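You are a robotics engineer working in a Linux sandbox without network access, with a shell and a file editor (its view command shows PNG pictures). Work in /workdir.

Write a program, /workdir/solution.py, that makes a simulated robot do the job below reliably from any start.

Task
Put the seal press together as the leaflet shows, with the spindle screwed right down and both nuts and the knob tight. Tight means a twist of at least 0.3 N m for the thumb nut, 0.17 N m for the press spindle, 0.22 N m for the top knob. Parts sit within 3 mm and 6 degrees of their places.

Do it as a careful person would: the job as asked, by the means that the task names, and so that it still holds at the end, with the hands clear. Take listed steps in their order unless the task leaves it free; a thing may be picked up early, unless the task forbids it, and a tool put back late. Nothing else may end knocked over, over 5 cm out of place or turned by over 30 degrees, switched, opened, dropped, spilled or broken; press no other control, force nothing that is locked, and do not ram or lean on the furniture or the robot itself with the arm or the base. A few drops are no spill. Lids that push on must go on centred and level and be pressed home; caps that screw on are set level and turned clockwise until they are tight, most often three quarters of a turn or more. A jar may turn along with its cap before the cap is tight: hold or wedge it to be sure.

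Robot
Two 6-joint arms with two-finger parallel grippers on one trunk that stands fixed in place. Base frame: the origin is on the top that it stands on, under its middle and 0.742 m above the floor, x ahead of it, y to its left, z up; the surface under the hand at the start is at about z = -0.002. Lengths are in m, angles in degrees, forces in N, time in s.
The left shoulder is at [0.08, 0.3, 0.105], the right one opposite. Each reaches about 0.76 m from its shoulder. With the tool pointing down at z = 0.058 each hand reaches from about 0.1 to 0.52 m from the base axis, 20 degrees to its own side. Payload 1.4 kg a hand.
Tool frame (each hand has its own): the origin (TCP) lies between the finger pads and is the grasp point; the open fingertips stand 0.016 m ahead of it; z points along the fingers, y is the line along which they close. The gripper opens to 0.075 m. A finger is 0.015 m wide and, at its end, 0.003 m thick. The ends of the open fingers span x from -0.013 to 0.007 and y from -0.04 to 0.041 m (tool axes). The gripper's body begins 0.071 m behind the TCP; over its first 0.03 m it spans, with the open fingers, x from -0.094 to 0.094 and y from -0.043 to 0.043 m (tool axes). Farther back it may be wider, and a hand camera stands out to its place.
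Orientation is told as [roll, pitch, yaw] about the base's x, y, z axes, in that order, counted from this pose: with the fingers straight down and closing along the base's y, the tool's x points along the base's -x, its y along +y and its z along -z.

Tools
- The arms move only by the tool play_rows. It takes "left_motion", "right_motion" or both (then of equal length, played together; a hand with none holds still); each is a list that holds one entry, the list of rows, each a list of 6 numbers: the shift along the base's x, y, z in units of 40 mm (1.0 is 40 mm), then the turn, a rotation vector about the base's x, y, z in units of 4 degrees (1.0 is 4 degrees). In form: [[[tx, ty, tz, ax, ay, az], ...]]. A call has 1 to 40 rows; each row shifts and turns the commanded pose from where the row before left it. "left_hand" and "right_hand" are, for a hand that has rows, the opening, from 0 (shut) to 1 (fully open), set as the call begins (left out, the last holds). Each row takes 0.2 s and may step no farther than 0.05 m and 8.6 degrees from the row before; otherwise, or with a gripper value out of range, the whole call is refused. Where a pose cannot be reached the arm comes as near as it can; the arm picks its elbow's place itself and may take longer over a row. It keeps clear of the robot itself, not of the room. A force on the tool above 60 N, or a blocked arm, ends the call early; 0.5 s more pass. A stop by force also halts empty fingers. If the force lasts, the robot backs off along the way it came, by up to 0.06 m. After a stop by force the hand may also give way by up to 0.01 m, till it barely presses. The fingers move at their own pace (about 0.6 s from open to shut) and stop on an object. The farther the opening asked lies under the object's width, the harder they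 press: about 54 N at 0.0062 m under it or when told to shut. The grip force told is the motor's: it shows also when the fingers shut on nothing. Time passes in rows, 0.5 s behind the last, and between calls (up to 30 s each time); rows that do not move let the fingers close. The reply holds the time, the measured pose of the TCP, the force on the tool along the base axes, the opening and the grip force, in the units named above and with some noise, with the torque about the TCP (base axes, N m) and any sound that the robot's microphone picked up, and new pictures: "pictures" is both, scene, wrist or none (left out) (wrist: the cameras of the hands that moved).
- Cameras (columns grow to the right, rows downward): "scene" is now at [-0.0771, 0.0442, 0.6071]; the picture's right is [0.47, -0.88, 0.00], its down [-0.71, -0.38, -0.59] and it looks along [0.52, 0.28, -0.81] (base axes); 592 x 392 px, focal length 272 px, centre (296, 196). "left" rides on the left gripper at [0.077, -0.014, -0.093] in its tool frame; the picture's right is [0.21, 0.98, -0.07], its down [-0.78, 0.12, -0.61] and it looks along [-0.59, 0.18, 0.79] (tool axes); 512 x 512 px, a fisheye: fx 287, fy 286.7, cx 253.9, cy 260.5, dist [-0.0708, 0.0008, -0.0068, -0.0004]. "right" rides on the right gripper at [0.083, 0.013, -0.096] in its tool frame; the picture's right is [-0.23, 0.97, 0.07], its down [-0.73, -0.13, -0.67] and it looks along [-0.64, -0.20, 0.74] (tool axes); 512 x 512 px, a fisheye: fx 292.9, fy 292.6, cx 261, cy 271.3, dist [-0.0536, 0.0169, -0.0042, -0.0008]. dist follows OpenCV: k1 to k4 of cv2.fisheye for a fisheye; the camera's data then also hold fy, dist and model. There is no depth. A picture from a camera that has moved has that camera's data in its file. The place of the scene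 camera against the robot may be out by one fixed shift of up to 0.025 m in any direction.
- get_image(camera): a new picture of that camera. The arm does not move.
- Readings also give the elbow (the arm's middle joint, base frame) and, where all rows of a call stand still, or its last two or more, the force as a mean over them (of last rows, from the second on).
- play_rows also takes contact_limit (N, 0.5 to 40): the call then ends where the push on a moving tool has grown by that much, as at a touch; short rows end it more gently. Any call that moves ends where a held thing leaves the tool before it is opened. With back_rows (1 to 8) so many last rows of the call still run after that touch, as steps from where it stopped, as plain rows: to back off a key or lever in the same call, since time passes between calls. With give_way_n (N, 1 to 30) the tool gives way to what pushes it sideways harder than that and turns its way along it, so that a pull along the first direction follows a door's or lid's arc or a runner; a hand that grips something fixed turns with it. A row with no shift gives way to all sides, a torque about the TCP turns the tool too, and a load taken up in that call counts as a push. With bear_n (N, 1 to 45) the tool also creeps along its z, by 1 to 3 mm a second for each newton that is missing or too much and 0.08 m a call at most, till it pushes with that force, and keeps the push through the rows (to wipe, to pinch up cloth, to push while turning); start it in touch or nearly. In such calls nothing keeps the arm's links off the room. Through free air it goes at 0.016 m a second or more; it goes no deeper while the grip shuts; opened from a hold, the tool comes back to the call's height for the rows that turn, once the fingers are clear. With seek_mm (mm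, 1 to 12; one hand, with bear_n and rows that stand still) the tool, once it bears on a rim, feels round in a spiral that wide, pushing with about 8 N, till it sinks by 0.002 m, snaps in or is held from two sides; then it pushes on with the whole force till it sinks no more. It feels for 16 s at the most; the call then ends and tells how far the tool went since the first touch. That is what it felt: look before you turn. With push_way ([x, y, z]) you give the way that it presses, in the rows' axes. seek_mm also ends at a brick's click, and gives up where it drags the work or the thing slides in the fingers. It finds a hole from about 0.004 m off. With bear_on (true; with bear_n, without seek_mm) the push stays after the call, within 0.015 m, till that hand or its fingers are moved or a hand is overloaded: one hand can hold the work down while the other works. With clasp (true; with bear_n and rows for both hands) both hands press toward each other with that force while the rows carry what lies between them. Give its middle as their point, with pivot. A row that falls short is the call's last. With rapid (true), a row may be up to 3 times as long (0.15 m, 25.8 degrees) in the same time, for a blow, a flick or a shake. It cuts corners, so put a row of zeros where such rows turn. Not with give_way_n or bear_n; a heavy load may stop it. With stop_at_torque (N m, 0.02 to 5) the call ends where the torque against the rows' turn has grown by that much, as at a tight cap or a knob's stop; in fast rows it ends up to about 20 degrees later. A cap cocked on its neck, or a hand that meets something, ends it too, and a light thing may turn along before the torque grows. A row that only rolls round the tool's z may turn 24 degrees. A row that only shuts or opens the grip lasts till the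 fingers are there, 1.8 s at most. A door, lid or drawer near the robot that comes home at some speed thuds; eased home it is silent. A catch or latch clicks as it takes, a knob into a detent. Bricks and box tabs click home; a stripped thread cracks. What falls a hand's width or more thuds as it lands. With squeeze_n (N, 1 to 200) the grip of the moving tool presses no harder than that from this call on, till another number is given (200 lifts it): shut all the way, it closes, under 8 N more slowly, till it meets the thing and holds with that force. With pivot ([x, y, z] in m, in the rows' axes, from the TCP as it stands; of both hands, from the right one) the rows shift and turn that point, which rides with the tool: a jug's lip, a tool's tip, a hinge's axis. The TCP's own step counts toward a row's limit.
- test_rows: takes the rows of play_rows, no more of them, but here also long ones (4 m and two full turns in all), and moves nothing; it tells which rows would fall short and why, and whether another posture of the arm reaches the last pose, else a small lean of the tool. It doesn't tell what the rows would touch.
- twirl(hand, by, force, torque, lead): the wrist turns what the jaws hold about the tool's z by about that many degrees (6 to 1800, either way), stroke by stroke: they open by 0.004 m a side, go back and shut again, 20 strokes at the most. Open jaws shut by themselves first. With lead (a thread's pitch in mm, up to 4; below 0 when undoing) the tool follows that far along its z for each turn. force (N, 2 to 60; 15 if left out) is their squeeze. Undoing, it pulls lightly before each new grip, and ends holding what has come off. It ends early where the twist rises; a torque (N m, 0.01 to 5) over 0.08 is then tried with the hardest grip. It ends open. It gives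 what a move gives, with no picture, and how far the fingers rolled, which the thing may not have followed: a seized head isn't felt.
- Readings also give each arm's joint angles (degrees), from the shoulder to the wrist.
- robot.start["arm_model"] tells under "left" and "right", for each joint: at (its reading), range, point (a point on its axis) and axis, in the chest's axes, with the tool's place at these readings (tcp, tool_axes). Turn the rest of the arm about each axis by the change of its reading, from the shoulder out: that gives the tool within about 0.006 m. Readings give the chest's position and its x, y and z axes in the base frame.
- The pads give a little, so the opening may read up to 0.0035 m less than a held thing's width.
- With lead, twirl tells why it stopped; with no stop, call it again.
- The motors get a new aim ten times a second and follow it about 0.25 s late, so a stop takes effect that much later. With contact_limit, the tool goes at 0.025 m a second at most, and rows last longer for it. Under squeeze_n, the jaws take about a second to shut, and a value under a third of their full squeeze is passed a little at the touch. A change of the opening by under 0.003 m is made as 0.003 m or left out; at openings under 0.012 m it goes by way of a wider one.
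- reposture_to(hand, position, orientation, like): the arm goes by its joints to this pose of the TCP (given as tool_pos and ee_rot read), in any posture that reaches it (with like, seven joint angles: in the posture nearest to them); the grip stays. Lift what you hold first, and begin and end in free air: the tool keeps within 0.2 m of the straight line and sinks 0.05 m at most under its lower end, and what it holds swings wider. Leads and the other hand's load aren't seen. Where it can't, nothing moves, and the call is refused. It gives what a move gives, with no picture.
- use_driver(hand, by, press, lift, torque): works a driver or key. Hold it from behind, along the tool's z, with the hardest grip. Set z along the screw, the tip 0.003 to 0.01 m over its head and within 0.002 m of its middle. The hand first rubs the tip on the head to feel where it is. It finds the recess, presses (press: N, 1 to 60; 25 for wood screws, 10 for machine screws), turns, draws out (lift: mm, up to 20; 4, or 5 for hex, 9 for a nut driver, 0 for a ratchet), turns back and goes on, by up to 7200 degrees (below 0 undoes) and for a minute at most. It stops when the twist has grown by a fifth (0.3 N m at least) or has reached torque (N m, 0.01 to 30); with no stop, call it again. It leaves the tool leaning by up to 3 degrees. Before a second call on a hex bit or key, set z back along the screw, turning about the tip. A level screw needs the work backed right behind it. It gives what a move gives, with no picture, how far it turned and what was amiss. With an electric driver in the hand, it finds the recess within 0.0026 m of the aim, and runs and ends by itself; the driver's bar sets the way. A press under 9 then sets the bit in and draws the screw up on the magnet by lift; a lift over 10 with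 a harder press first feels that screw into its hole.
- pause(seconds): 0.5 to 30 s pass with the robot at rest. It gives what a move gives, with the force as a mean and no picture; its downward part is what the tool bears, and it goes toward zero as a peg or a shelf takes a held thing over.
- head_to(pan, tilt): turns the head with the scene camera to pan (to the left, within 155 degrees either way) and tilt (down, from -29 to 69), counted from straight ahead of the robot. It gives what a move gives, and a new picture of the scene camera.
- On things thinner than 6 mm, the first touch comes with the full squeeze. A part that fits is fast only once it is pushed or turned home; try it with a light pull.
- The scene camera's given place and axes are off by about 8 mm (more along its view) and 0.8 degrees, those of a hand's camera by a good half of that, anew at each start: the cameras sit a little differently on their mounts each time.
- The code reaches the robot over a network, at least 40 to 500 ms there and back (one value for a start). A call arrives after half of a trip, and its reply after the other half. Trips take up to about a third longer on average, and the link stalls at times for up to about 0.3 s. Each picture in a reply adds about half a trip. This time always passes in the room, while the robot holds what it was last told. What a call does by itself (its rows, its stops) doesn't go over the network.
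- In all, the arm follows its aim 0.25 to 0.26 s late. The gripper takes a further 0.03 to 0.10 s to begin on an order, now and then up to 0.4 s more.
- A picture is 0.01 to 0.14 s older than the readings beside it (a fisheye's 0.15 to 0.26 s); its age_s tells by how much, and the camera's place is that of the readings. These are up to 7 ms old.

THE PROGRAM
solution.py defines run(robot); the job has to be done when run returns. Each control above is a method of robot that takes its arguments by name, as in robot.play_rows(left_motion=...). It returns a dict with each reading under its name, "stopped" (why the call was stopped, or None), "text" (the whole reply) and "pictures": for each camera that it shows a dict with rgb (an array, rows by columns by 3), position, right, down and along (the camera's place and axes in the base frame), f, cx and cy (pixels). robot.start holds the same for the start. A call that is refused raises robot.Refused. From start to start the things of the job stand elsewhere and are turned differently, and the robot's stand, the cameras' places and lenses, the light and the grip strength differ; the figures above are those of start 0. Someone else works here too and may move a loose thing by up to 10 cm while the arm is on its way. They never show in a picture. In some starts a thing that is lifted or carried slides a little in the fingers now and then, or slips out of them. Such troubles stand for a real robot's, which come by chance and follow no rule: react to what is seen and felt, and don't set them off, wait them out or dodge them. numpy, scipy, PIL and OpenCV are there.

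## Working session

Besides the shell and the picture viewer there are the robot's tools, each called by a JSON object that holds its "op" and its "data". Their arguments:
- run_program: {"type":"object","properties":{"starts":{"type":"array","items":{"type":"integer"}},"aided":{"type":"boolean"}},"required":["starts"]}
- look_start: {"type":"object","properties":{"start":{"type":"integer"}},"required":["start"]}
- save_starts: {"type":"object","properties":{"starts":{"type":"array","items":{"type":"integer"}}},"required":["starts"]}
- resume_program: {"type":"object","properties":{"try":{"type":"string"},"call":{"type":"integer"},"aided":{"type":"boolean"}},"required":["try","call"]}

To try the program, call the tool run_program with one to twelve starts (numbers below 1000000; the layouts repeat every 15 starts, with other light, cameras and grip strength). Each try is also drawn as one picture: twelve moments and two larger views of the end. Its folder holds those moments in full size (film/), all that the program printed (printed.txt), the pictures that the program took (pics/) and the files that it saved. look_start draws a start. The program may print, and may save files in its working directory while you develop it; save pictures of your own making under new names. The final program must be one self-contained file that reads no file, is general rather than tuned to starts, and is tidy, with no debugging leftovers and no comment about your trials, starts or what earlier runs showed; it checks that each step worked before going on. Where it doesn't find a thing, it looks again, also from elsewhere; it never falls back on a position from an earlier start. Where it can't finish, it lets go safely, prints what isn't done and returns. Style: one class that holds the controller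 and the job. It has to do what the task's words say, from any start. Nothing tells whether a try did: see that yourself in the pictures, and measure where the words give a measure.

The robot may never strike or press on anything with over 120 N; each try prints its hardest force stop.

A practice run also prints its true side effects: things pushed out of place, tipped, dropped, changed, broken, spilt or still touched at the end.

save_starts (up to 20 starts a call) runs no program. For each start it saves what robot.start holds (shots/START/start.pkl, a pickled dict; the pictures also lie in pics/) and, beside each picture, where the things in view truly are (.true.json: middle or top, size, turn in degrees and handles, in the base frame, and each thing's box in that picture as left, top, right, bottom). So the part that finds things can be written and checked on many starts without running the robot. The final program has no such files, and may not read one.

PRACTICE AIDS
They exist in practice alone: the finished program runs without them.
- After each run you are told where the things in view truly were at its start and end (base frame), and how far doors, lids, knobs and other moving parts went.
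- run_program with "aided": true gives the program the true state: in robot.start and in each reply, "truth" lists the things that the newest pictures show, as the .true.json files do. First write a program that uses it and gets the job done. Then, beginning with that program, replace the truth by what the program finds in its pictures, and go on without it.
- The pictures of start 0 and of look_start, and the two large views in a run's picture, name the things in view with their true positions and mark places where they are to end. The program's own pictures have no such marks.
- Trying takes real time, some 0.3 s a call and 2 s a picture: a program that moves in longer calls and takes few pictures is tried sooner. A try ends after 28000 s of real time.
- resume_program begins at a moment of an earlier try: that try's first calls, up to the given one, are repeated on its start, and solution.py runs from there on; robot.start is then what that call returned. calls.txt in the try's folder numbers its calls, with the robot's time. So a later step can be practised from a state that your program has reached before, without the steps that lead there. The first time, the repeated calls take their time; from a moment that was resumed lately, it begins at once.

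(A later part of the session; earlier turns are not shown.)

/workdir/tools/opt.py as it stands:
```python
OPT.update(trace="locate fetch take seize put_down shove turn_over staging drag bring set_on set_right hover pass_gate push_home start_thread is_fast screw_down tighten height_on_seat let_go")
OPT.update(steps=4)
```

```bash
cd /workdir && cat src/45_parts.py src/50_core.py
```

```text
# ---------------------------------------------------------------- the parts (in mm, for a kit of size 1)

def part(grip, width, seat, gates, squeeze=200, pitch=0, twist=0):
    """grip: height at which it is held. seat and gates: height of its foot when it is home, and where it may catch on
    the way there. twist: what counts as tight (N m)."""
    return Record(grip=grip, width=width, seat=seat, gates=gates, squeeze=squeeze, pitch=pitch, twist=twist)


PARTS = {
    "die": part(16, 40, 16, (22,)),
    "sleeve": part(25, 25, 22, (109, 84), squeeze=20),
    "plate": part(20, 42, 42, (95, 70)),
    "bridge": part(10, 36, 84, (109,)),
    "nut": part(11, 27.2, 102, (109,), pitch=1.25, twist=0.3),
    "spindle": part(41, 31, 76, (106,), pitch=2, twist=0.17),
    "fly arm": part(8.5, 26, 127, (143, 135)),
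    "knob": part(17.5, 29, 136, (143,), pitch=1.25, twist=0.22),
}
STEPS = (("die", 0), ("sleeve", -62), ("sleeve", 62), ("plate", 0), ("bridge", 0), ("nut", -62), ("nut", 62),
         ("spindle", 0), ("fly arm", 0), ("knob", 0))
MIDDLES = {"base": 0, "block": 17.5 * MM, **{kind: PARTS[kind].grip * MM for kind in PARTS}}
KIT = ("base", "bridge", "fly arm", "plate", "block", "die", "sleeve", "sleeve", "knob", "nut", "nut", "spindle")
FACES = {"spindle": (90, 0), "sleeve": (0, 90), "knob": (0, 68, 90, 180), "nut": (0, 90, 180), "die": (0, 90),
         "plate": (0, 90, 180), "bridge": (0, 90, 180), "fly arm": (0, 80)}  # how far it may lie tipped over
HEIGHTS = {"plate": 34, "bridge": 22.3, "fly arm": 10}  # of the long parts, at their middles
FAINT = {"spindle": 0.52, "block": 0.6, "bridge": 0.62, "plate": 0.66}  # the share of the outline that has to show, where it is low
CAPS = ("nut", "knob")  # they stay on only once their thread has caught
SPINDLE_THREAD = 12.4  # how far above its seat the spindle rests before it is screwed in
HOME_WITHIN = 0.0028
ENDS = {"plate": (-66, 66), "bridge": (-66, 66), "fly arm": (-82, 82)}
HOSTS = {"spindle": "bridge", "fly arm": "spindle", "knob": "spindle"}
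SEARCH = [(0, 0)] * 2 + [(0.75 * MM * n ** 0.5 * np.cos(2.4 * n), 0.75 * MM * n ** 0.5 * np.sin(2.4 * n)) for n in range(1, 15)]



def tipped(kind, face):
    """The pose of a thing, from its middle, that has tipped over that far. Long things roll about their length."""
    return turn(Y if kind in ROUND else X, face * DEG) @ shift(z=-MIDDLES[kind])

# ---------------------------------------------------------------- the controller and the job

class SealPress:
    """Trouble that a step can't get over is raised as RuntimeError."""

    def __init__(self, robot):
        self.robot, self.reply = robot, robot.start
        self.mean, self.doubt = np.zeros(0), np.zeros((0, 0))
        self.size_slot, self.table_slot = self.unknown([0.05], 1), self.unknown([0.006], -0.003)
        self.head = Record(shift=self.unknown([0.014] * 3), mount=self.unknown([0.008, 0.008, 0.012] + [0.8 * DEG] * 3))
        self.arms = [self.new_arm(hand) for hand in HANDS]
        *self.kit, self.stand_in = (Record(kind=kind, slot=self.unknown(np.zeros(6)), rest=None, found=False, fitted=False,
                                           fallen=False)
                                    for kind in (*KIT, None))
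        self.base, self.worker = self.kit[0], None
        self.done, self.backdrop, self.furniture = [], [], list(NECK)
        for arm in self.arms:
            x, y = arm.foot[:2] / MM
            self.furniture += [box("robot", 76, 204, -20, 22, x, y, 20), lathe("robot", [(48, 0), (48, 70)], x, y, 12),
                               lathe("robot", [(62, 70), (62, 145)], x, y, 12)]

    # ------------------------------------------------------------ the estimate (an iterated Kalman filter)

    def unknown(self, spread, value=0):
        slot = slice(len(self.mean), len(self.mean) + len(spread))
        self.mean, self.doubt = np.pad(self.mean, (0, len(spread))), np.pad(self.doubt, (0, len(spread)))
        self.forget(slot, spread)
        self.mean[slot] = value
        return slot

    def forget(self, slot, spread, kept=0.0):
        self.mean[slot] *= kept
        self.doubt[slot] *= kept
        self.doubt[:, slot] *= kept
        self.doubt[slot, slot] += (1 - kept ** 2) * np.diag(np.square(spread))

    def linearise(self, function):
        values = function(self.mean + np.eye(len(self.mean) + 1, len(self.mean), -1) * 1e-6)
        return values[0], (values[1:] - values[0]).T / 1e-6

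    def learn(self, miss, noise, gate=np.inf):
        """Takes in that miss(state) is zero within the noise, unless that is too unlikely."""
        before = self.mean
        for _ in range(3):
            value, slopes = self.linearise(miss)
            value = value + slopes @ (before - self.mean)
            expected = slopes @ self.doubt @ slopes.T + noise
            gain = np.linalg.solve(expected, slopes @ self.doubt).T
            self.mean = before - gain @ value
        self.surprise = value @ np.linalg.solve(expected, value)
        if self.surprise > gate:
            self.mean = before
            return False
        rest = np.eye(len(before)) - gain @ slopes
        self.doubt = rest @ self.doubt @ rest.T + gain @ noise @ gain.T
        return True

    @property
    def size(self):
        return self.mean[self.size_slot][0]

    @property
    def mm(self):
        """One millimetre of the shapes, at the size of this kit."""
        return self.size * MM

    @property
    def things(self):
        """All that has been seen. A thing that isn't found any more counts as lying where it last was."""
        return [thing for thing in self.kit if thing.rest is not None]

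    def new_arm(self, hand):
        told = told_tool(self.reply, hand)
        foot = np.array(self.reply["chest position"]) + [*self.reply["arm_model"][hand]["point"][0][:2], 0]
        joints = solve_joints(shift(*-foot) @ told)
        arm = Record(hand=hand, foot=foot, joints=joints, aim=joints, side=np.zeros(6), held=None, width=FULL_OPENING,
                     lens=inverse(told) @ told_camera(self.reply["pictures"][hand]), lessons=0,
                     parking=PARKING * [np.sign(foot[1]), 1, 1, 1, 1, 1],
                     offset=self.unknown(np.array([0.7, 1, 1, 5, 1.5, 1.5]) * DEG), shift=self.unknown([0.03] * 3),
                     give=self.unknown(np.array([0, 0.08, 0.15, 0.5, 1, 0]) * DEG, np.array([0, 0.07, 0.2, 0.7, 1.5, 0]) * DEG),
                     play=self.unknown([0.07 * DEG] * 6), drift=self.unknown([0.12 * DEG] * 6),
                     mount=self.unknown([0.004] * 3 + [0.45 * DEG] * 3))
        home = skeleton(HOME)[-1][:3, 3] + foot
        self.learn(lambda state: self.tool(arm, HOME, state)[..., :3, 3] - home, np.eye(3) * 0.005 ** 2)
        return arm

    def joint_errors(self, arm, joints, state):
        return (state[..., arm.offset] + state[..., arm.drift] + state[..., arm.give] * weight_torques(joints)
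                - state[..., arm.play] * arm.side)

    def links(self, arm, joints, state):
        foot = pose(position=arm.foot + state[..., arm.shift])
        return [foot @ frame for frame in skeleton(joints + self.joint_errors(arm, joints, state))]

    def tool(self, arm, joints=None, state=None):
        """Where the tool truly is when the joints read so."""
        return self.links(arm, arm.joints if joints is None else joints, self.mean if state is None else state)[-1]

    def posture(self, arm, tool):
        """What the joints have to read for the tool truly to be there."""
        joints = solve_joints(shift(*-arm.foot - self.mean[arm.shift]) @ tool)
        return joints - self.joint_errors(arm, joints - self.mean[arm.offset], self.mean)

    def nearest_posture(self, arm, tool):
        """The same within the joints' ranges: the tool leans, if it must, rather than miss its place."""
        leans = np.outer(np.arange(29) ** 2 * 0.04 * DEG, (1, -1)).ravel()
        axis = turn(Z, heading(tool[:3, 3] - arm.foot))[:3, 1]
        options = self.posture(arm, pose((turn(axis, leans) @ tool)[:, :3, :3], tool[:3, 3]))
        allowed = options.clip(*LIMITS)
        return allowed[(np.abs(allowed - options)[:, 1:4].sum(1) + 0.1 * np.abs(leans)).argmin()]

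    def camera(self, picture, state=None):
        state, arm = self.mean if state is None else state, picture["arm"]
        if arm is None:
            return pose(position=state[..., self.head.shift]) @ nudge(told_camera(picture), state[..., self.head.mount])
        return nudge(self.tool(arm, picture["joints"], state) @ arm.lens, state[..., arm.mount])

    def support(self, thing, state):
        """The frame that a thing moves with: a hand's, the base's or the table's."""
        for arm in self.arms:
            if arm.held is thing:
                return self.tool(arm, state=state)
        return self.place(self.base, state) if thing.fitted else shift(z=state[..., self.table_slot][..., 0])

    def place(self, thing, state=None):
        state = self.mean if state is None else state
        return self.support(thing, state) @ nudge(thing.rest, state[..., thing.slot])

    def expect(self, thing, place, spread):
        """From now on the thing is thought to be there, give or take spread (mm and degrees, in its support's axes)."""
        thing.rest = inverse(self.support(thing, self.mean)) @ place
        self.forget(thing.slot, np.zeros(6))
        back, pivot = thing.rest[:3, :3].T, Z * MIDDLES[thing.kind]
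        steps = np.block([[back, np.cross(pivot, back.T).T], [0 * back, back]]) * spread * ([MM] * 3 + [DEG] * 3)
        self.doubt[thing.slot, thing.slot] = steps @ steps.T

    def middle(self, thing):
        return carry(self.place(thing), Z * MIDDLES[thing.kind] * self.size)

    def solids(self, things):
        return [part for thing in things for part in moved(SHAPES[thing.kind], self.place(thing), self.size)]

    def leaflet_and_wall(self):
        return self.backdrop and moved(self.backdrop, self.place(self.base))

    # ------------------------------------------------------------ looking

    def fingers(self, arm):
        return [part for side, shape in FINGERS.items() for part in moved(shape, shift(y=side * arm.width / 2))]

    def limbs(self, arm, joints):
        frames = self.links(arm, joints, self.mean)
        return [part for link, shape in LIMBS.items() for part in moved(shape, frames[link])]

    def develop(self, shot, arm=None):
        """A picture with its linear light and the mask of what the lens and the hand leave free."""
        light = cv2.GaussianBlur((shot["rgb"].astype(np.float32) / 160) ** 2.2, (0, 0), 0.7)
        picture = dict(shot, arm=arm, light=light, joints=arm and arm.joints)
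        picture["lit"] = np.pad(np.ones(np.subtract(light.shape[:2], 6), np.uint8), 3)
        if arm:
            rim = turn(Z, np.arange(90) * 4 * DEG) @ turn(Y, 63 * DEG)
            picture["lit"] &= cv2.fillConvexPoly(0 * picture["lit"], project(picture, rim[:, :3, 2]).astype(np.int32), 1)
        picture["free"] = picture["lit"].copy()
        for other in self.arms:
            shape = moved(self.fingers(arm) + PALM, self.tool(arm)) if other is arm else self.limbs(other, other.joints)
            blot(picture["free"], picture, shape, inverse(self.camera(picture)))
        return picture

    def look(self, arm):
        self.follow(arm, [arm.aim], pictures="wrist")
        return self.develop(self.reply["pictures"][arm.hand], arm)

    def sight_fingers(self, picture):
        """Learns how the camera sits on the hand."""
        arm = picture["arm"]

        def view(state):
            return inverse(nudge(arm.lens, state[..., arm.mount]))
        fit = self.match(picture, self.fingers(arm), view, picture["lit"])
        if fit and fit.score > 0.55:
            self.learn(lambda state: gap(fit.frame, view(state)), self.fit_noise(fit, 0.004) * 3, 40)

    def match(self, picture, shape, view, free, around=()):
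        """The best fit of a shape near where view(state) expects it in the camera's axes."""
        frame = prior = view(self.mean)
        slopes = self.linearise(lambda state: gap(prior, view(state)))[1]
        doubt = slopes @ self.doubt @ slopes.T + np.diag(np.square([0.3 * MM] * 3 + [0.15 * DEG] * 3))
        marks, random = outline(shape, inverse(prior)[:3, 3], around), np.random.default_rng(0)
        edges = find_edges(picture, marks, prior, 2, free)
        if edges is None:
            return None
        blur = np.sqrt(np.percentile(((edges.slopes @ doubt) * edges.slopes).sum(1), 80))
        shares, reaches = ((2, 0.4, 0.1), (8, 5, 3)) if blur > 4 else ((2,), (4, 3))
        for share in shares:
            steps = random.multivariate_normal(np.zeros(6), share * doubt, int(np.clip(share * blur ** 2 / 2, 3 * len(shares), 60)))
            steps[0] = 0
            fits = [fit_outline(picture, marks, nudge(frame, step), prior, 4 * doubt, reaches, free) for step in steps]
            if not any(fits):
                return None
            frame = max(filter(None, fits), key=lambda fit: fit.support.sum() * fit.score).frame
            marks = outline(shape, inverse(frame)[:3, 3], around)
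        return fit_outline(picture, marks, frame, prior, 9 * doubt, (3, 2, 2), free)

    @staticmethod
    def fit_noise(fit, size_error):
        sight = inverse(fit.frame)[:3, 3] * size_error
        noise = 2 * np.linalg.inv(fit.knowledge + np.eye(6)) + np.diag(np.square([0.1 * MM] * 3 + [0.05 * DEG] * 3))
        noise[:3, :3] += np.outer(sight, sight)
        return noise

    def view_of(self, thing, picture):
        """For a state, the pose in the camera's axes that a thing of size 1 would need to look like this one."""
        return lambda state: rescaled(inverse(self.camera(picture, state)) @ self.place(thing, state), 1 / state[..., self.size_slot])

    def take_in(self, thing, picture, fit):
        view, noise = self.view_of(thing, picture), self.fit_noise(fit, 0.008 if thing.kind in ROUND else 0.002)
        return self.learn(lambda state: gap(fit.frame, view(state)), noise, 40)

    def trace(self, thing, picture):
        """The fit of a thing's outline near where it is expected, or None if it is hidden."""
        others = self.solids(other for other in self.kit if other.found and other is not thing) + self.leaflet_and_wall()
        around = moved(others, rescaled(inverse(self.place(thing)), 1 / self.size), 1 / self.size)
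        fit = self.match(picture, SHAPES[thing.kind], self.view_of(thing, picture), picture["free"], around)
        return fit if fit and fit.shown > 0.3 and fit.length.sum() > (40 if picture["arm"] else 20) else None

    def sight(self, thing, picture, strictness=0.8):
        """Looks for a thing where it is expected and learns from it. Tells whether it is there, or None if it is hidden."""
        fit = self.trace(thing, picture)
        return fit and bool(fit.score > strictness * FAINT.get(thing.kind, 0.7)) and self.take_in(thing, picture, fit)

    def sight_parts(self, picture, reach=0.3):
        """Sights what lies near the camera. A loose thing that isn't at its place no longer counts as found."""
        eye, held = self.camera(picture)[:3, 3], picture["arm"] and picture["arm"].held
        for thing in self.kit[1:]:
            if thing.found and thing is not held and norm(self.middle(thing) - eye) < reach:
                thing.found = self.sight(thing, picture) is not False or thing.fitted

    def sight_all(self, picture, reach=0.3):
        if norm(self.middle(self.base) - self.camera(picture)[:3, 3]) < reach + 0.15:
            self.sight(self.base, picture)
        self.sight_parts(picture, reach)

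    # ------------------------------------------------------------ moving

    def call(self, name, **arguments):
        try:
            self.reply = getattr(self.robot, name)(**arguments)
        except self.robot.Refused as refusal:
            raise RuntimeError(f"the robot refused a call ({refusal})") from refusal
        for arm in self.arms:
            joints = solve_joints(shift(*-arm.foot) @ told_tool(self.reply, arm.hand)) - PLAY * arm.side
            if norm(joints - arm.joints) > 0.1 * DEG:
                self.forget(arm.drift, [0.12 * DEG] * 6, 0.85 * np.exp(-norm(joints - arm.joints)))
            arm.joints, arm.width = joints, self.reply[arm.hand + "_grip_width"]

    def follow(self, arm, path, opening=None, **options):
        """Plays one row for each posture. A joint that turns back is sent across its dead band at once."""
        aims = [arm.aim + DEAD_BAND * arm.side]
        for joints in path:
            arm.side = np.clip(arm.side + (joints - arm.aim) / (0.04 * DEG), -1, 1)
            arm.aim = joints
            aims.append(joints + DEAD_BAND * arm.side)
        tools = skeleton(np.array(aims))[-1]
        turns = Rotation.from_matrix((tools[1:] @ inverse(tools[:-1]))[:, :3, :3]).as_rotvec()
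        rows = []
        for row in np.c_[np.diff(tools[:, :3, 3], axis=0) / 0.04, turns / (4 * DEG)]:
            count = int(max(norm(row[:3]) / 1.24, norm(row[3:]) / 2.14) / (3 if options.get("rapid") else 1)) + 1
            rows += [(row / count).tolist()] * count
        if opening is not None:
            options[arm.hand + "_hand"] = float(np.clip(opening / FULL_OPENING, 0, 1))
        for first in range(0, len(rows), 40):
            self.call("play_rows", **{arm.hand + "_motion": [rows[first:first + 40]]}, **options)
            if self.reply["stopped"]:
                arm.aim = arm.joints
                return False
        return True

    def line(self, arm, goal, stride=0.3):
        """Postures along the straight way from the present aim to a pose of the tool."""
        start = self.tool(arm, arm.aim)
        tools = nudge(start, np.linspace(0, 1, 7)[1:, None] * gap(start, goal))
        return spread_rows([arm.aim, *(self.nearest_posture(arm, tool) for tool in tools)], stride)

    def glide(self, arm, path, opening=None, rows=40):
        """Follows a path that ought to be free, so many rows at a time. If the hand meets something, it backs off."""
        path = np.vstack([arm.aim, path])
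        for first in range(1, len(path), rows):
            stop = None if self.follow(arm, path[first:first + rows], opening) else self.reply["stopped"]
            if norm(self.reply[arm.hand + "_force"]) > BLOCKED:
                stop = "met something"
                self.follow(arm, spread_rows([arm.aim, path[max(norm(path - arm.joints).argmin() - 2, 0)]], 0.4))
            if stop:
                raise RuntimeError(f"the {arm.hand} arm {stop}")
        arm.aim = arm.joints

    def close_in(self, arm, goal):
        self.glide(arm, self.line(arm, goal, 0.13), rows=2)

    def move_by(self, arm, way):
        self.glide(arm, self.line(arm, shift(*way) @ self.tool(arm)))

    def grip(self, arm, opening, squeeze=200):
        self.follow(arm, [arm.aim], opening, squeeze_n=squeeze)

    def body(self, arm, path, width):
        """Beads that cover the arm at each posture, and their radii."""
        frames = self.links(arm, np.asarray(path), self.mean)
        finger_beads = FINGER_BEADS + [0, width / 2, 0, 0]
        lens = nudge(arm.lens, self.mean[arm.mount]) @ shift(z=-0.008)
        groups = {**ARM_BEADS, 6: np.vstack([HAND_BEADS, finger_beads, finger_beads * [1, -1, 1, 1], [*lens[:3, 3], 0.019]])}
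        return (np.concatenate([carry(frames[link], group[:, :3]) for link, group in groups.items()], 1),
                np.concatenate([group[:, 3] for group in groups.values()]))

    def obstacles(self, arm, *spared):
        """The solids that an arm has to keep off while the other is parked; the table is the last."""
        things = (thing for thing in self.things if not any(thing is free for free in (arm.held, *spared)))
        other = self.other(arm)
        return [*self.furniture, *self.leaflet_and_wall(), *self.limbs(other, other.parking), *self.solids(things),
                *moved(TABLE, shift(z=self.mean[self.table_slot][0]))]

    def other(self, arm):
        return self.arms[arm is self.arms[0]]

    def clearance(self, arm, path, obstacles, width=None):
        points, radii = self.body(arm, path, arm.width if width is None else width)
        if arm.held:
            load = np.vstack([part.points[::9] for part in self.solids([arm.held])])
            load = carry(self.tool(arm, np.asarray(path)) @ inverse(self.tool(arm)), load)
            points, radii = np.concatenate([points, load], 1), np.pad(radii, (0, load.shape[1]))
        return room_between(points, radii, obstacles)

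    def travel(self, arm, goal, opening=None):
        """Goes to a posture by the shortest of some ways that keeps well clear of everything."""
        if goal is not arm.parking:
            self.park(self.other(arm))
        start, obstacles, width = arm.aim, self.obstacles(arm), max(arm.width, opening or 0)
        routes = [[start, goal]]
        for height, radius in product((0.24, 0.3, 0.36, 0.42), (0.5, 0.36, 0.27, 0.18)):
            first, second = hoist(start, height, radius), hoist(goal, height, radius)
            routes += [[start, *stops, goal] for stops in ([first], [second], [first, second])
                       if joint_room(np.array(stops)).min() > -DEG]
        best, best_spare = None, -np.inf
        for route in sorted(routes, key=lambda route: norm(np.diff(route, axis=0)[:, :4]).sum()):
            path = np.vstack([start, spread_rows(route, 0.35)])
            room = self.clearance(arm, path, obstacles, width)
            along = np.arange(len(path)) * 0.002
            wanted = np.minimum(0.025, np.minimum(0.7 * room[0] + along, 0.7 * room[-1] + along[::-1]))
            spare = (room - wanted)[1:].min()
            if spare > best_spare:
                best, best_spare = route, spare
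            if spare >= 0:
                break
        if best_spare < -0.02:
            raise RuntimeError("no clear way for the arm")
        self.glide(arm, spread_rows(best, 0.7 if arm.held else 1), opening)
        if np.abs(arm.joints - goal).max() > 4 * DEG:
            self.glide(arm, spread_rows([arm.aim, goal], 0.4))

    def park(self, arm):
        if np.abs(arm.joints - arm.parking).max() > 6 * DEG:
            self.travel(arm, arm.parking)

    def settle(self, arm, goal, way=-Z):
        """Goes to a pose nearby so that every joint ends ready to move on along way, without slack."""
        behind = 0.8 * min(way @ (self.tool(arm) - goal)[:3, 3], 0)
        abreast, joints, onward = (self.nearest_posture(arm, shift(*along * way) @ goal) for along in (behind, 0, 0.01))
        side = np.where(np.abs(onward - joints) > 0.1 * DEG, np.sign(onward - joints), np.where(arm.side < 0, -1, 1))
        back = joints - side * 1.5 * DEAD_BAND
        corners = [arm.aim, abreast, back] if behind < -0.008 else [arm.aim, back]
        self.glide(arm, np.clip([*spread_rows(corners, 0.2), back, (back + joints) / 2, joints], *LIMITS))
```

```bash
cd /workdir && cat src/60_find.py src/20_shapes.py
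```

```text
    # ------------------------------------------------------------ finding things

    def unexplained(self, picture):
        """The mask of what is neither the robot nor a thing already found, and the mask of the table in that."""
        mask, eye, backdrop = picture["free"].copy(), self.camera(picture), self.leaflet_and_wall()
        blot(mask, picture, self.furniture, inverse(eye), 2)
        table = blot(mask, picture, self.solids(thing for thing in self.kit if thing.found), inverse(eye), 1).copy()
        rows, columns = np.nonzero(table)
        ways = sight_lines(picture, np.c_[columns, rows]) @ eye[:3, :3].T
        points = eye[:3, 3] - ways * eye[2, 3] / np.minimum(ways[:, 2:], -1e-3)
        table[rows, columns] = self.within(points, 0.85) & (room_between(points[:, None], 0, backdrop[1:]) > 0)
        return mask, blot(table, picture, backdrop[:1], inverse(eye), 2)

    def within(self, points, reach):
        return (np.min([norm(points[:, :2] - arm.foot[:2]) for arm in self.arms], 0) < reach) & (points[:, 0] > -0.12)

    def resting(self, kind, face, points, spins):
        """Poses of a thing that lies on that face with its middle over these points."""
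        rest = rescaled(tipped(kind, face), self.size)
        height = self.mean[self.table_slot][0] - min(part.corners[:, 2].min() for part in moved(SHAPES[kind], rest, self.size))
        height += 5.5 * self.mm * (kind == "spindle" and face == 0)
        if kind != "base":
            on_base = (np.abs(carry(inverse(self.place(self.base)), points)[:, :2]) < np.array([110, 45]) * self.mm).all(1)
            height = height + 14.7 * self.mm * on_base
        return shift(points[:, 0], points[:, 1], height) @ turn(Z, spins) @ rest

    def guesses(self, kind, face, picture, maps, points):
        """The few places among these points where the colours look most like that thing, each with the points tested."""
        lean, on_side = tipped(kind, face), face % 180 > 0
        core, probes = ({paint: carry(inverse(lean), tops) for paint, tops in top_points(moved(SHAPES[kind], lean), *extent).items()}
                        for extent in ((0.04 if kind == "base" else 0.021, 10), (0.2, 48)))

        def score(marks, spots, spin):
            frames = inverse(self.camera(picture)) @ self.resting(kind, face, spots, spin)
            return paint_shares(picture, maps, marks, rescaled(frames, 1 / self.size)).prod(0) ** (1 / len(marks))
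        likely = points[np.argsort(-score(core, points, 0))[:1000]]
        spins = [0] if kind in ROUND and not on_side else np.arange(0, 180 * (1 + on_side), 7.5) * DEG
        scores = np.array([score(probes, likely, spin) for spin in spins])
        for _ in range(4):
            spin, index = np.unravel_index(scores.argmax(), scores.shape)
            for flip in (0, np.pi)[:(scores[spin, index] > 0.3) * (1 + on_side)]:
                yield self.resting(kind, face, likely[[index]], spins[spin] + flip)[0], probes
            scores[:, norm(likely - likely[index]) < 0.025] = 0

    def judge(self, kind, picture, maps, free, place, probes):
        """How strongly the picture shows such a thing near that place (0 if it doesn't), with the place and the fit."""
        self.stand_in.kind = kind
        self.expect(self.stand_in, place, (5, 5, 3, 1.5, 1.5, 12 if kind in ROUND else 6))
        view, own = self.view_of(self.stand_in, picture), np.zeros(len(self.mean), bool)
        own[self.stand_in.slot] = own[self.size_slot] = True
        fit = self.match(picture, SHAPES[kind], lambda state: view(np.where(own, state, self.mean)), free)
        if fit is None or fit.shown < 0.6 or fit.length.sum() < 20:
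            return 0, place, fit
        fit.colours = paint_shares(picture, maps, probes, fit.frame[None])[1:, 0]
        spare = fit.score - FAINT.get(kind, 0.7) - (abs(place[2, 2]) < 0.5 and kind != "spindle") * 9 / fit.length.sum()
        merit = (spare + 0.05) * fit.shown * fit.length.sum() * norm(fit.frame[:3, 3]) * np.sqrt(fit.colours.mean())
        return merit * (spare > 0 and fit.colours.min() > 0.22), place, fit

    def discover(self, picture, things):
        """Looks for these things in a picture: anywhere, or round where they last were. The spindle stands only in its block."""
        (free, table), eye = self.unexplained(picture), self.camera(picture)
        if table.sum() < 2000:
            return
        maps = paint_maps(picture, table, 0.08 * picture["f"] / eye[2, 3])
        points = np.array(list(product(np.arange(-0.1, 0.85, 0.004), np.arange(-0.9, 0.9, 0.004), [0.01])))
        points = points[self.within(points, 0.75) & (norm(points - eye[:3, 3]) < max(2.2 * eye[2, 3] - 0.12, 0.33))]
        hints = cv2.dilate(np.max([maps[paint] for paint in PAINTS if paint != "polish"], 0) * table, np.ones((5, 5)))
        pixels = project(picture, carry(inverse(eye), points)).round().astype(int).clip(0, np.subtract(free.shape[::-1], 1))
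        hints = hints[pixels[:, 1], pixels[:, 0]]
        points = points[np.argsort(-hints)[:min(np.count_nonzero(hints > 0.25), 20000)]]
        for thing in things:
            trials = [(0, None, None)]
            for face in FACES[thing.kind] if thing.fallen or thing.kind in ROUND else (0,):
                mask, spots = table, points if thing.rest is None else points[norm(points - self.middle(thing)) < 0.15]
                if (thing.kind, face) == ("spindle", 0):
                    mask, spots = picture["free"], np.array([self.middle(block) for block in self.things if block.kind == "block"])
                shown = {paint: np.where(free if paint == "hole" else mask, values, 0.25) for paint, values in maps.items()}
                if len(spots):
                    trials += [self.judge(thing.kind, picture, shown, free | mask, *guess)
                               for guess in self.guesses(thing.kind, face, picture, shown, spots)]
            merit, place, fit = max(trials, key=lambda trial: trial[0])
            if merit:
                self.welcome(thing, place, picture, fit)
                table &= blot(free, picture, self.solids([thing]), inverse(self.camera(picture)), 1)

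    def welcome(self, thing, place, picture, fit):
        """Takes a thing as found, and gives up smaller ones that were only a piece of it."""
        for askew in [0] if thing is self.base else [1.5, 12][:1 + thing.fallen]:
            if not thing.found:
                self.expect(thing, place, (60, 60, askew, askew, askew, 20))
                thing.found = self.take_in(thing, picture, fit)
        for other in self.things:
            if (KIT.index(other.kind) > KIT.index(thing.kind) and not other.fitted
                    and room_between(self.middle(other)[None, None], 0, self.solids([thing]))[0] < 0.003):
                other.found, other.rest = False, None

    def review(self, picture):
        self.sight_all(picture, 0.3 if picture["arm"] else 2)
        if not all(thing.found for thing in self.kit):
            self.discover(picture, [thing for thing in self.kit if not thing.found])

    # ------------------------------------------------------------ viewpoints

    def overview(self, pan):
        for arm in self.arms:
            self.park(arm)
        self.call("head_to", pan=pan, tilt=53)
        return self.develop(self.reply["pictures"]["scene"])

    def view(self, arm, point, height, roll=0, tilt=0):
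        """A picture of a point from about that height above it, with the hand turned about so."""
        bearing = heading(point - arm.foot)
        rolls, tilts, backs, ups = np.array(list(product(np.arange(-100, 101, 25) * DEG, np.arange(0, 46, 15) * DEG,
                                                         (-0.1, -0.04, 0, 0.05, 0.1, 0.2), (0, 0.04)))).T
        frames = shift(*point) @ shift(z=height + ups) @ turn(Z, bearing) @ shift(-backs)
        tools = frames @ turn(Y, -tilts) @ turn(Z, rolls) @ DOWN
        postures = self.posture(arm, tools)
        sights = unit(carry(inverse(tools), [point])[:, 0] - arm.lens[:3, 3])
        cost = (np.abs(rolls - roll) + np.abs(tilts - tilt) + 4 * np.abs(backs) + 5 * ups
                + 8 * np.maximum(norm(sights - unit(np.array([-0.3, 0, 1]))) - 0.2, 0))
        cost[joint_room(postures) < 2 * DEG] = np.inf
        order = np.argsort(cost)[:min(100, np.isfinite(cost).sum())]
        margin = 0.02 if arm.lessons > 2 else 0.035
        clear = order[self.clearance(arm, postures[order], self.obstacles(arm), FULL_OPENING) > margin] if len(order) else []
        if not len(clear):
            raise RuntimeError("there is no place to look from")
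        self.travel(arm, postures[clear[0]], None if arm.held else FULL_OPENING)
        return self.look(arm)

    def arm_for(self, point):
        """The working arm, unless the point is much nearer to the other and far from it."""
        return min(self.arms, key=lambda arm: max(norm((point - arm.foot)[:2]), 0.64 * (arm is not self.worker)))

    def train(self, arm):
        """Learns an arm's errors from five good views of the base."""
        for roll, tilt in ((0, 0), (-75, 0), (-50, 30), (25, 30), (75, 0), (25, 0), (-25, 15), (50, 15), (-50, 0), (0, 30)):
            if arm.lessons < 5:
                picture = self.view(arm, self.middle(self.base), 0.16, roll * DEG, tilt * DEG)
                self.sight_fingers(picture)
                if self.sight(self.base, picture):
                    self.sight_parts(picture)
                    arm.lessons += 1
        if arm.lessons < 3:
            raise RuntimeError(f"the {arm.hand} hand's camera does not show the base")

    def lookouts(self, hint):
        """Pictures from more and more places, beginning round a point."""
        spots = [carry(shift(*arm.foot[:2]) @ turn(Z, bearing * DEG), X * radius)
                 for arm, radius, bearing in product(self.arms, (0.2, 0.52), (-45, 0, 45))]
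        for count, point in enumerate([hint, *sorted(spots, key=lambda spot: norm(spot - hint))]):
            if count % 4 == 1:
                yield self.overview((0, 20, -20)[count // 4])
            with suppress(RuntimeError):
                yield self.view(self.arm_for(point), point, 0.16, (0, 50, -50)[count % 3] * DEG)

    def survey(self):
        """Finds the base, the leaflet and the loose things, and gets to know the arm that is nearer to the base."""
        for pan in (0, 25, -25, 0):
            picture = self.overview(pan)
            self.discover(picture, [self.base])
            if self.base.found:
                break
            self.base.rest = None
        else:
            raise RuntimeError("the base of the press is not to be seen")
        self.place_leaflet(picture)
        self.discover(picture, self.kit[1:])
        self.worker = min(self.arms, key=lambda arm: norm(arm.foot - self.middle(self.base)))
        self.train(self.worker)
        self.place_leaflet(picture)
        pictures = self.lookouts(self.tool(self.worker, self.worker.parking)[:3, 3] * [1, 1, 0])
        while len(self.things) < len(self.kit) and (picture := next(pictures, None)):
            self.review(picture)

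    def place_leaflet(self, picture):
        """Finds the leaflet, and takes the room behind it as walled off."""
        base = self.place(self.base)
        facing = turn(Z, np.pi * (base[:2, 1] @ (base - self.camera(picture))[:2, 3] < 0))
        front, width = find_leaflet(picture, inverse(self.camera(picture)) @ base @ facing)
        corners = [(x, y, z) for x in (-500, 500) for y, z in ((0, 0), (0, 15), (360, 632), (460, 0))]
        wall = box("wall", 4000, 2000, -100, 1500, 0, 1000 + (front[1, 3] + 0.45 * width) / MM, 500)
        self.backdrop = moved([solid("paper", corners, 40)], facing @ front, width) + moved([wall], facing)

    def locate(self, thing):
        """Finds a loose part, and looks at it from close by till two pictures in a row agree on how it lies."""
        pictures = self.lookouts(self.middle(self.base if thing.rest is None else thing) * [1, 1, 0])
        for attempt in range(24):
            if thing.found or attempt == 0 and thing.rest is not None:
                place, known, thing.found = self.place(thing), thing.found, False
                arm = self.arm_for(self.middle(thing))
                self.train(arm)
                picture = self.view(arm, self.middle(thing), 0.09, (0, 50, -50)[attempt % 3] * DEG)
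                self.review(picture)
                thing.found = thing.found or thing.rest is not None and bool(self.sight(thing, picture, 1))
                if known and thing.found and (norm((self.place(thing) - place)[:3, 2:].T) < (0.4, 0.04)).all():
                    return
            if not thing.found and (picture := next(pictures, None)):
                thing.rest = thing.rest if attempt < 1 else None
                self.review(picture)
        raise RuntimeError(f"the {thing.kind} is not to be found")
# ---------------------------------------------------------------- shapes (in mm, for a kit of size 1)

def solid(paint, corners, spacing=2.2):
    """A convex solid with its faces' planes and with points strung along its edges."""
    corners = np.asarray(corners, float) * MM
    hull = ConvexHull(corners, qhull_options="Qt C-1e-9")
    planes, face = np.unique(hull.equations.round(7), axis=0, return_inverse=True)
    face = face.ravel()
    marks = []
    for (index, triangle), side in product(enumerate(hull.simplices), range(3)):
        faces = face[index], face[hull.neighbors[index, side]]
        if faces[0] < faces[1]:
            start, end = corners[np.delete(triangle, side)]
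            count = int(norm(end - start) / (spacing * MM)) + 1
            run = (end - start) / count
            marks += [[*(start + run * (step + 0.5)), *run, *faces] for step in range(count)]
    marks = np.array(marks)
    middle = corners.mean(0)
    return Record(paint=paint, corners=corners, middle=middle, radius=norm(corners - middle).max(), planes=planes,
                  points=marks[:, :3], runs=marks[:, 3:6], faces=marks[:, 6:].astype(int))


def lathe(paint, profile, x=0, y=0, sides=24):
    angles = np.arange(sides) * 2 * np.pi / sides
    gain = 3 / (2 + np.cos(np.pi / sides))
    return solid(paint, [[x + gain * r * np.cos(a), y + gain * r * np.sin(a), z] for r, z in profile for a in angles])


def disc(paint, radius, z, x=0, y=0, sides=24):
    return lathe(paint, [(radius, z - 0.05), (radius, z + 0.05)], x, y, sides)


def box(paint, length, width, low, high, x=0, y=0, spacing=2.2):
    return solid(paint, list(product((x - length / 2, x + length / 2), (y - width / 2, y + width / 2), (low, high))),
                 spacing)


def moved(shape, frame, size=1.0):
    grown = frame @ np.diag([size, size, size, 1])
    result = []
    for part in shape:
        normals = part.planes[:, :3] @ frame[:3, :3].T
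        result.append(Record(paint=part.paint, corners=carry(grown, part.corners), middle=carry(grown, part.middle),
                             planes=np.c_[normals, size * part.planes[:, 3] - normals @ frame[:3, 3]],
                             radius=size * part.radius, points=carry(grown, part.points),
                             runs=part.runs @ grown[:3, :3].T, faces=part.faces))
    return result


def finger(side):
    cuts = [[(x, side * y, z) for x in (6.5, back) for y in (inner, outer)] for z, back, inner, outer in
            ((13.6, -5.5, -0.17, 2.87), (-12.3, -28.2, 0.54, 7.5), (-55.3, -68.6, 4, 25.4), (-66, -68.6, 4, 25.4))]
    return [solid("finger", cuts[0] + cuts[1]), solid("finger", cuts[1] + cuts[2] + cuts[3])]


POSTS = (-62, 62)
BALL = [(15 * np.sin(a), 12 - 14.9 * np.cos(a)) for a in (np.arange(8) + 0.5) * np.pi / 8]
FINGERS = {side: finger(side) for side in (-1, 1)}
SHAPES = {
    "base": [box("green", 219.8, 89.6, 0.7, 14.7), disc("steel", 27.9, 21.9, sides=36), disc("green", 20.7, 22, sides=36),
             *(disc("steel", 5.4, 19.2, x, y, 12) for x in (-98.1, 98.1) for y in (-32.1, 32.1)),
             *(lathe("steel", [(6.9, 22), (6.9, 83.7), (5.9, 84.7)], x, sides=16) for x in POSTS),
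             *(lathe("steel", [(3.9, 84.7), (3.9, 108.1), (3.1, 108.9)], x, sides=16) for x in POSTS)],
    "die": [lathe("copper", [(19.5, 0), (20, 1), (20, 17.2), (19.2, 18)], sides=32)],
    "sleeve": [lathe("red", [(12.5, 0), (12.5, 34)]), disc("hole", 7.5, 34)],
    "plate": [box("polish", 156, 41.6, 14.2, 28.3), lathe("black", [(10.9, 28.3), (10.9, 34)]),
              lathe("brass", [(19.8, 0), (19.8, 14.2)]), *(disc("hole", 7.8, z, x) for x in POSTS for z in (14.2, 28.3))],
    "bridge": [box("green", 156, 35.7, 0, 18.1), lathe("brass", [(14.9, 18.1), (14.9, 22.3)]), disc("hole", 8.6, 22.3),
               disc("hole", 8.6, 0), *(disc("hole", 4.8, z, x, sides=12) for x in POSTS for z in (0, 18.1))],
    "nut": [lathe("brass", [(13.5, 5.3), (14.2, 6), (14.2, 15.3), (13.5, 16)], sides=32), lathe("brass", [(8, 0), (8, 5.3)]),
            disc("hole", 4.2, 0, sides=12)],
    "spindle": [lathe("steel", [(15.1, 29.8), (15.8, 30.5), (15.8, 49.2), (15.1, 49.9)], sides=32),
                lathe("thread", [(7.3, 0), (7.3, 29.8)], sides=16), box("square", 11.3, 11.3, 49.9, 58.4),
                lathe("square", [(3.8, 58.4), (3.8, 66.2), (3.2, 66.8)], sides=16)],
    "fly arm": [box("black", 146, 15.8, 0, 9.8), box("black", 25.9, 25.9, 0, 9.9),
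                *(lathe("brass", BALL, x, sides=18) for x in (-82, 82))],
    "knob": [lathe("black", [(10, 10.6), (14.4, 11.8), (14.4, 23), (13.4, 24.6), (6, 28)]), lathe("black", [(9.8, 0), (9.8, 10.6)])],
    "block": [box("wood", 60, 60, 0, 35.4)],
}
PALE = ("steel", "thread", "square", "polish", "wood")  # paints that may look much like the table
ROUND = ("die", "sleeve", "nut", "knob", "spindle")
```

```bash
cd /workdir/tools && sed -i '/steps=4/d' opt.py && cat dev.py && cat lg.sh d2.py rp.py && ls ../runs | tail -15
```

```text
# ================================================================ development only
import glob, json, os, pickle, sys, time, traceback
cv2.setNumThreads(1)
np.set_printoptions(suppress=True, linewidth=200, precision=2)
NAMES = {"counter die": "die", "spring sleeve": "sleeve", "die plate": "plate", "press bridge": "bridge", "thumb nut": "nut",
         "press spindle": "spindle", "fly arm": "fly arm", "top knob": "knob", "spindle block": "block"}
U6 = np.array([MM] * 3 + [DEG] * 3)


def shelve(index, reply):
    os.makedirs("my", exist_ok=True)
    for camera, p in reply["pictures"].items():
        if "rgb" in p:
            p["file"] = os.path.abspath(f"my/{index}_{camera}.png")
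            cv2.imwrite(p["file"], p.pop("rgb")[..., ::-1])


class Dev(SealPress):
    out, log, depth = None, [], 0

    def say(self, *a):
        text = " ".join(map(str, a))
        text = text if "\n" in text else " ".join(text.replace("[ ", "[").replace(" ]", "]").replace(", ", " ").split()).replace("[ ", "[")
        print(f"[{len(Dev.log)} {self.reply.get('time', 0):.0f}s]" + " " * Dev.depth, text, file=Dev.out or sys.stdout, flush=True)

    def call(self, name, **k):
        if Dev.out and Dev.log:
            shelve(len(Dev.log), Dev.log[-1][2])
        super().call(name, **k)
        r = self.reply
        Dev.log.append((name, k, r))
        if r["stopped"]:
            self.say("STOPPED", name, r["stopped"])
        extra = [l for l in r["text"].split("\n") if l.split(":")[0] not in self.robot.start["text"] and "joints allow" not in l and "mean force" not in l and l != r["stopped"] and "stops so far" not in l]
        if extra:
            self.say("TEXT", extra)
        if os.path.exists("/workdir/STOP"):
            raise KeyboardInterrupt

    def truth_of(self, thing):
        T = [t for t in self.reply.get("truth") or [] if NAMES.get(t["name"]) == thing.kind]
        if not T:
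            return ""
        top = max(p.corners[:, 2].max() for p in SHAPES[thing.kind]) * self.size
        c = carry(self.place(thing), [0, 0, top / 2])
        t = min(T, key=lambda t: norm(t["centre"] - c))
        return f"err {((c - t['centre']) / MM).round(1)} true {t['centre']} yaw {t['yaw']} tilt {t['tilt']}"

    def match(self, picture, shape, view, free, around=()):
        self.last_prior = view(self.mean)
        self.last_fit = super().match(picture, shape, view, free, around)
        return self.last_fit

    def sight_fingers(self, picture):
        super().sight_fingers(picture)
        self.say("fingers", self.last_fit and round(self.last_fit.score, 2), round(self.surprise), self.mean[picture["arm"].mount] / U6)

    def sight(self, thing, picture, *a, **k):
        self.surprise, self.last_fit = -1, None
        ok = super().sight(thing, picture, *a, **k)
        f = self.last_fit
        if f is not None:
            held = any(a.held is thing for a in self.arms)
            self.note(thing, picture, f, ok)
            self.say("see", thing.kind, "held" * held, "OK" if ok else "no", f"sc {f.score:.2f} sh {f.shown:.2f} len {f.length.sum():.0f} d {norm(f.frame[:3, 3]):.2f} chi {self.surprise:.0f}",
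                     (gap(self.last_prior, f.frame) / U6).round(1), self.truth_of(thing))
        return ok

    def note(self, thing, picture, f, ok):
        self.reply.setdefault("fits", []).append(dict(
            kind=thing.kind, ok=ok, frame=f.frame, prior=self.last_prior, score=f.score, pixels=f.pixels.astype(np.float32), support=(f.support / f.length).astype(np.float32),
            held=any(a.held is thing for a in self.arms), size=self.size, fitted=thing.fitted, camera=picture["arm"].hand if picture["arm"] else "scene", eye=self.camera(picture),
            free=cv2.imencode(".png", picture["free"])[1],
            around=[(o.kind, rescaled(inverse(self.place(thing)) @ self.place(o), 1 / self.size)) for o in self.things if o is not thing and o.found]))

    def status(self, thing, label=""):
        arm = self.worker
        T = inverse(self.place(self.base)) @ self.place(thing)
        self.say(label, f"w {arm.width / MM:.1f} F {self.reply[arm.hand + '_force']} M {self.reply[arm.hand + '_ft_torque']}",
                 f"part {(T[:3, 3] / self.mm).round(1)} lag {((arm.aim - arm.joints) / DEG).round(1)} roll {arm.joints[5] / DEG:.0f}", self.truth_of(thing).split("true")[-1])

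    def report(self):
        m = self.mean
        B = self.place(self.base)
        self.say("k", round(self.size, 4), "table", m[self.table_slot] / MM, "base", B[:3, 3] / MM, round(heading(B[:, 0]) / DEG, 2))
        for a in self.arms:
            if a.lessons:
                self.say(a.hand, "off", m[a.offset] / DEG, "shift", m[a.shift] / MM, "give", m[a.give][1:5] / DEG, "play", m[a.play] / DEG, "mount", m[a.mount] / U6)

    def mark(self, label, prefix="mark"):
        if not Dev.out:
            return
        state = {k: v for k, v in self.__dict__.items() if k not in ("robot", "reply", "last_fit")}
        key = (self.reply["time"], self.reply["left_tool_pos"], self.reply["right_tool_pos"])
        pickle.dump((key, state), open(f"{prefix}_{len(Dev.log):04d}_{label}.pkl", "wb"))
        prefix == "mark" and self.say("=== MARK", label, f"cpu {time.process_time():.0f} wall {time.time() - Dev.t0:.0f}")

    def resume(self):
        r = self.robot.start
        best = []
        for p in glob.glob("/workdir/runs/*_start%s/mark_*.pkl" % os.getcwd().split("start")[-1]):
            key, state = pickle.load(open(p, "rb"))
            best.append((abs(key[0] - r["time"]) * 1e-4 + norm(np.r_[key[1], key[2]] - np.r_[r["left_tool_pos"], r["right_tool_pos"]]), p))
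        e, p = min(best)
        self.say("resumed", p, e)
        self.__dict__.update(pickle.load(open(p, "rb"))[1])
        for t in self.kit:
            t.__dict__.setdefault("fallen", not t.found)
        return p

    def step(self, kind, x):
        self.mark(kind.replace(" ", ""))
        self.report()
        if len(self.done) >= OPT.get("steps", 99):
            raise KeyboardInterrupt
        return super().step(kind, x)

    def judge(self, kind, picture, *a):
        merit, place, fit = super().judge(kind, picture, *a)
        if fit is not None and hasattr(fit, "colours") and fit.score > 0.45:
            self.say("see cand", kind, f"face {np.arccos(place[2, 2].clip(-1, 1)) / DEG:.0f} m {merit:.2f} sc {fit.score:.2f} col {fit.colours.min():.2f} sh {fit.shown:.2f} len {fit.length.sum():.0f}", (place[:3, 3] / MM).round())
        return merit, place, fit

    def welcome(self, thing, place, picture, fit):
        super().welcome(thing, place, picture, fit)
        self.note(thing, picture, fit, thing.found)
        self.say("FOUND", thing.kind, thing.found, f"face {np.arccos(place[2, 2].clip(-1, 1)) / DEG:.0f} sc {fit.score:.2f} col {fit.colours.min():.2f} len {fit.length.sum():.0f} chi {self.surprise:.0f}", (self.middle(thing) / MM).round(), self.truth_of(thing))

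    def discover(self, picture, things):
        self.mark("look", "look")
        super().discover(picture, things)
        if not all(t.found for t in things):
            self.say("not found", [t.kind for t in things if not t.found])

    def recover(self):
        self.say("!!! TROUBLE", sys.exc_info()[1], "@", ">".join(f.name for f in traceback.extract_tb(sys.exc_info()[2]) if f.name != "outer"))
        super().recover()
        self.mark("recovered")


def traced(name):
    inner = getattr(Dev, name)

    def outer(self, *a, **k):
        def short(v):
            if isinstance(v, Record):
                return getattr(v, "hand", None) or getattr(v, "kind", "rec")
            if isinstance(v, np.ndarray):
                return str((v[:3, 3] / MM).round(1)) if v.shape == (4, 4) else str((v / DEG).round()) if v.shape == (6,) else str(v.round(3)) if v.size < 6 else f"arr{v.shape}"
            if isinstance(v, (list, tuple)):
                return "(" + ",".join(map(short, v[:4])) + ")"
            return "pic" if isinstance(v, dict) else f"{v:.4f}" if isinstance(v, float) else "fn" if callable(v) else str(v)
        self.say(">", name, *map(short, a), *(f"{n}={short(v)}" for n, v in k.items()))
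        Dev.depth += 1
        try:
            result = inner(self, *a, **k)
        finally:
            Dev.depth -= 1
        arm = next((v for v in a if isinstance(v, Record) and hasattr(v, "hand")), self.worker)
        info = ""
        if arm:
            info = f"w {arm.width / MM:.1f} F {self.reply[arm.hand + '_force']} M {self.reply[arm.hand + '_ft_torque']} tcp {(self.tool(arm)[:3, 3] / MM).round(1)}"
            if arm.held:
                T = inverse(self.place(self.base)) @ self.place(arm.held)
                info += f" part {(T[:3, 3] / self.mm).round(1)} tilt {(T[:2, 2] / DEG).round(1)} yaw {heading(T[:, 0]) / DEG:.1f}"
        thing = arm and (arm.held or next((v for v in a if isinstance(v, Record) and hasattr(v, "kind")), None))
        self.say("<", name, short(result), info, self.truth_of(thing).split("true")[-1] if thing else "")
        return result
    setattr(Dev, name, outer)


OPT = {}
exec(open("/workdir/tools/opt.py").read())
for _name in OPT.get("trace", "").split():
    if hasattr(Dev, _name):
        traced(_name)


def run(robot):
    Dev.out, Dev.t0 = open("dev.txt", "w"), time.time()
    job = Dev.__new__(Dev)
    job.robot, job.reply = robot, robot.start
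    try:
        if robot.start["time"] > 1:
            job.resume()
        else:
            job.__init__(robot)
        if "experiment" in OPT:
            OPT["experiment"](job)
        else:
            job.work()
    except BaseException:
        job.say(traceback.format_exc())
        print(traceback.format_exc()[-300:])
    job.mark("end")
    for index, (name, k, r) in enumerate([("start", {}, robot.start)] + Dev.log):
        shelve(index, r)
    pickle.dump([("start", {}, robot.start)] + Dev.log, open("log.pkl", "wb"))
#!/bin/bash
# lg.sh run from to [grep -v pattern] [width]
awk -v a=$2 -v b=$3 '{n=substr($1,2)+0} n>=a && n<=b' /workdir/runs/$1/dev.txt | grep -v " > \|stops so far" | grep -Ev "${4:-see }" | sed 's/ tcp \[[^]]*\]//; s/ None//; s/; the commanded.*//' | cut -c1-${5:-170}
from sol import *
import sys
run=sys.argv[1];a,b=map(int,sys.argv[2:4])
L=pickle.load(open(f'../runs/{run}/log.pkl','rb'))
for i in range(a,min(b,len(L))):
    n,k,r=L[i];h=[h for h in HANDS if h+'_motion' in k]
    if not h: continue
    h=h[0];R=np.array(k[h+'_motion'][0]);d=R[:,:3].sum(0)*40
    m=(np.array(r[h+'_tool_pos'])-L[i-1][2][h+'_tool_pos'])/MM
    print(i,f"{r['time']-L[i-1][2]['time']:.1f}s",len(R),'cmd',d.round(1),round(R[:,5].sum()*4),'got',m.round(1),'F',r[h+'_force'],'M',r[h+'_ft_torque'],'w',r[h+'_grip_width'],k.get(h+'_hand',''),'pic'*('pictures' in k),'yaw',r[h+'_ee_rot'][2],[(t['yaw']) for t in r.get('truth') or [] if norm(np.subtract(t['centre'],r[h+'_tool_pos']))<.04 and t['name'] in('thumb nut','press spindle','top knob')])
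# replay helper: state before a discover + picture
from sol import *
import sol
from show import load,rgb
from mont import montage
_L={}
def at(run,n,cls=Dev):
    if run not in _L:_L.clear();_L[run]=load(run)
    L=_L[run]
    j=cls.__new__(cls);j.__dict__.update(pickle.load(open(glob.glob(f'/workdir/runs/{run}/look_{n:04d}_*.pkl')[0],'rb'))[1])
    [t.__dict__.setdefault("fallen", not t.found and t.rest is not None) for t in j.kit]
    j.reply=dict(L[n][2]);j.reply['fits']=[]
    c=list(j.reply['pictures'])[0];rgb(j.reply['pictures'][c])
    p=j.develop(j.reply['pictures'][c],None if c=='scene' else j.arms[HANDS.index(c)])
    return j,p
def looks(run):return sorted(int(f.split('_')[-2]) for f in glob.glob(f'/workdir/runs/{run}/look_*.pkl'))
018_start41
018_start42
019_start33
019_start35
019_start37
019_start41
019_start42
019_start43
019_start44
019_start45
019_start46
019_start47
019_start48
019_start50
020_start42
```

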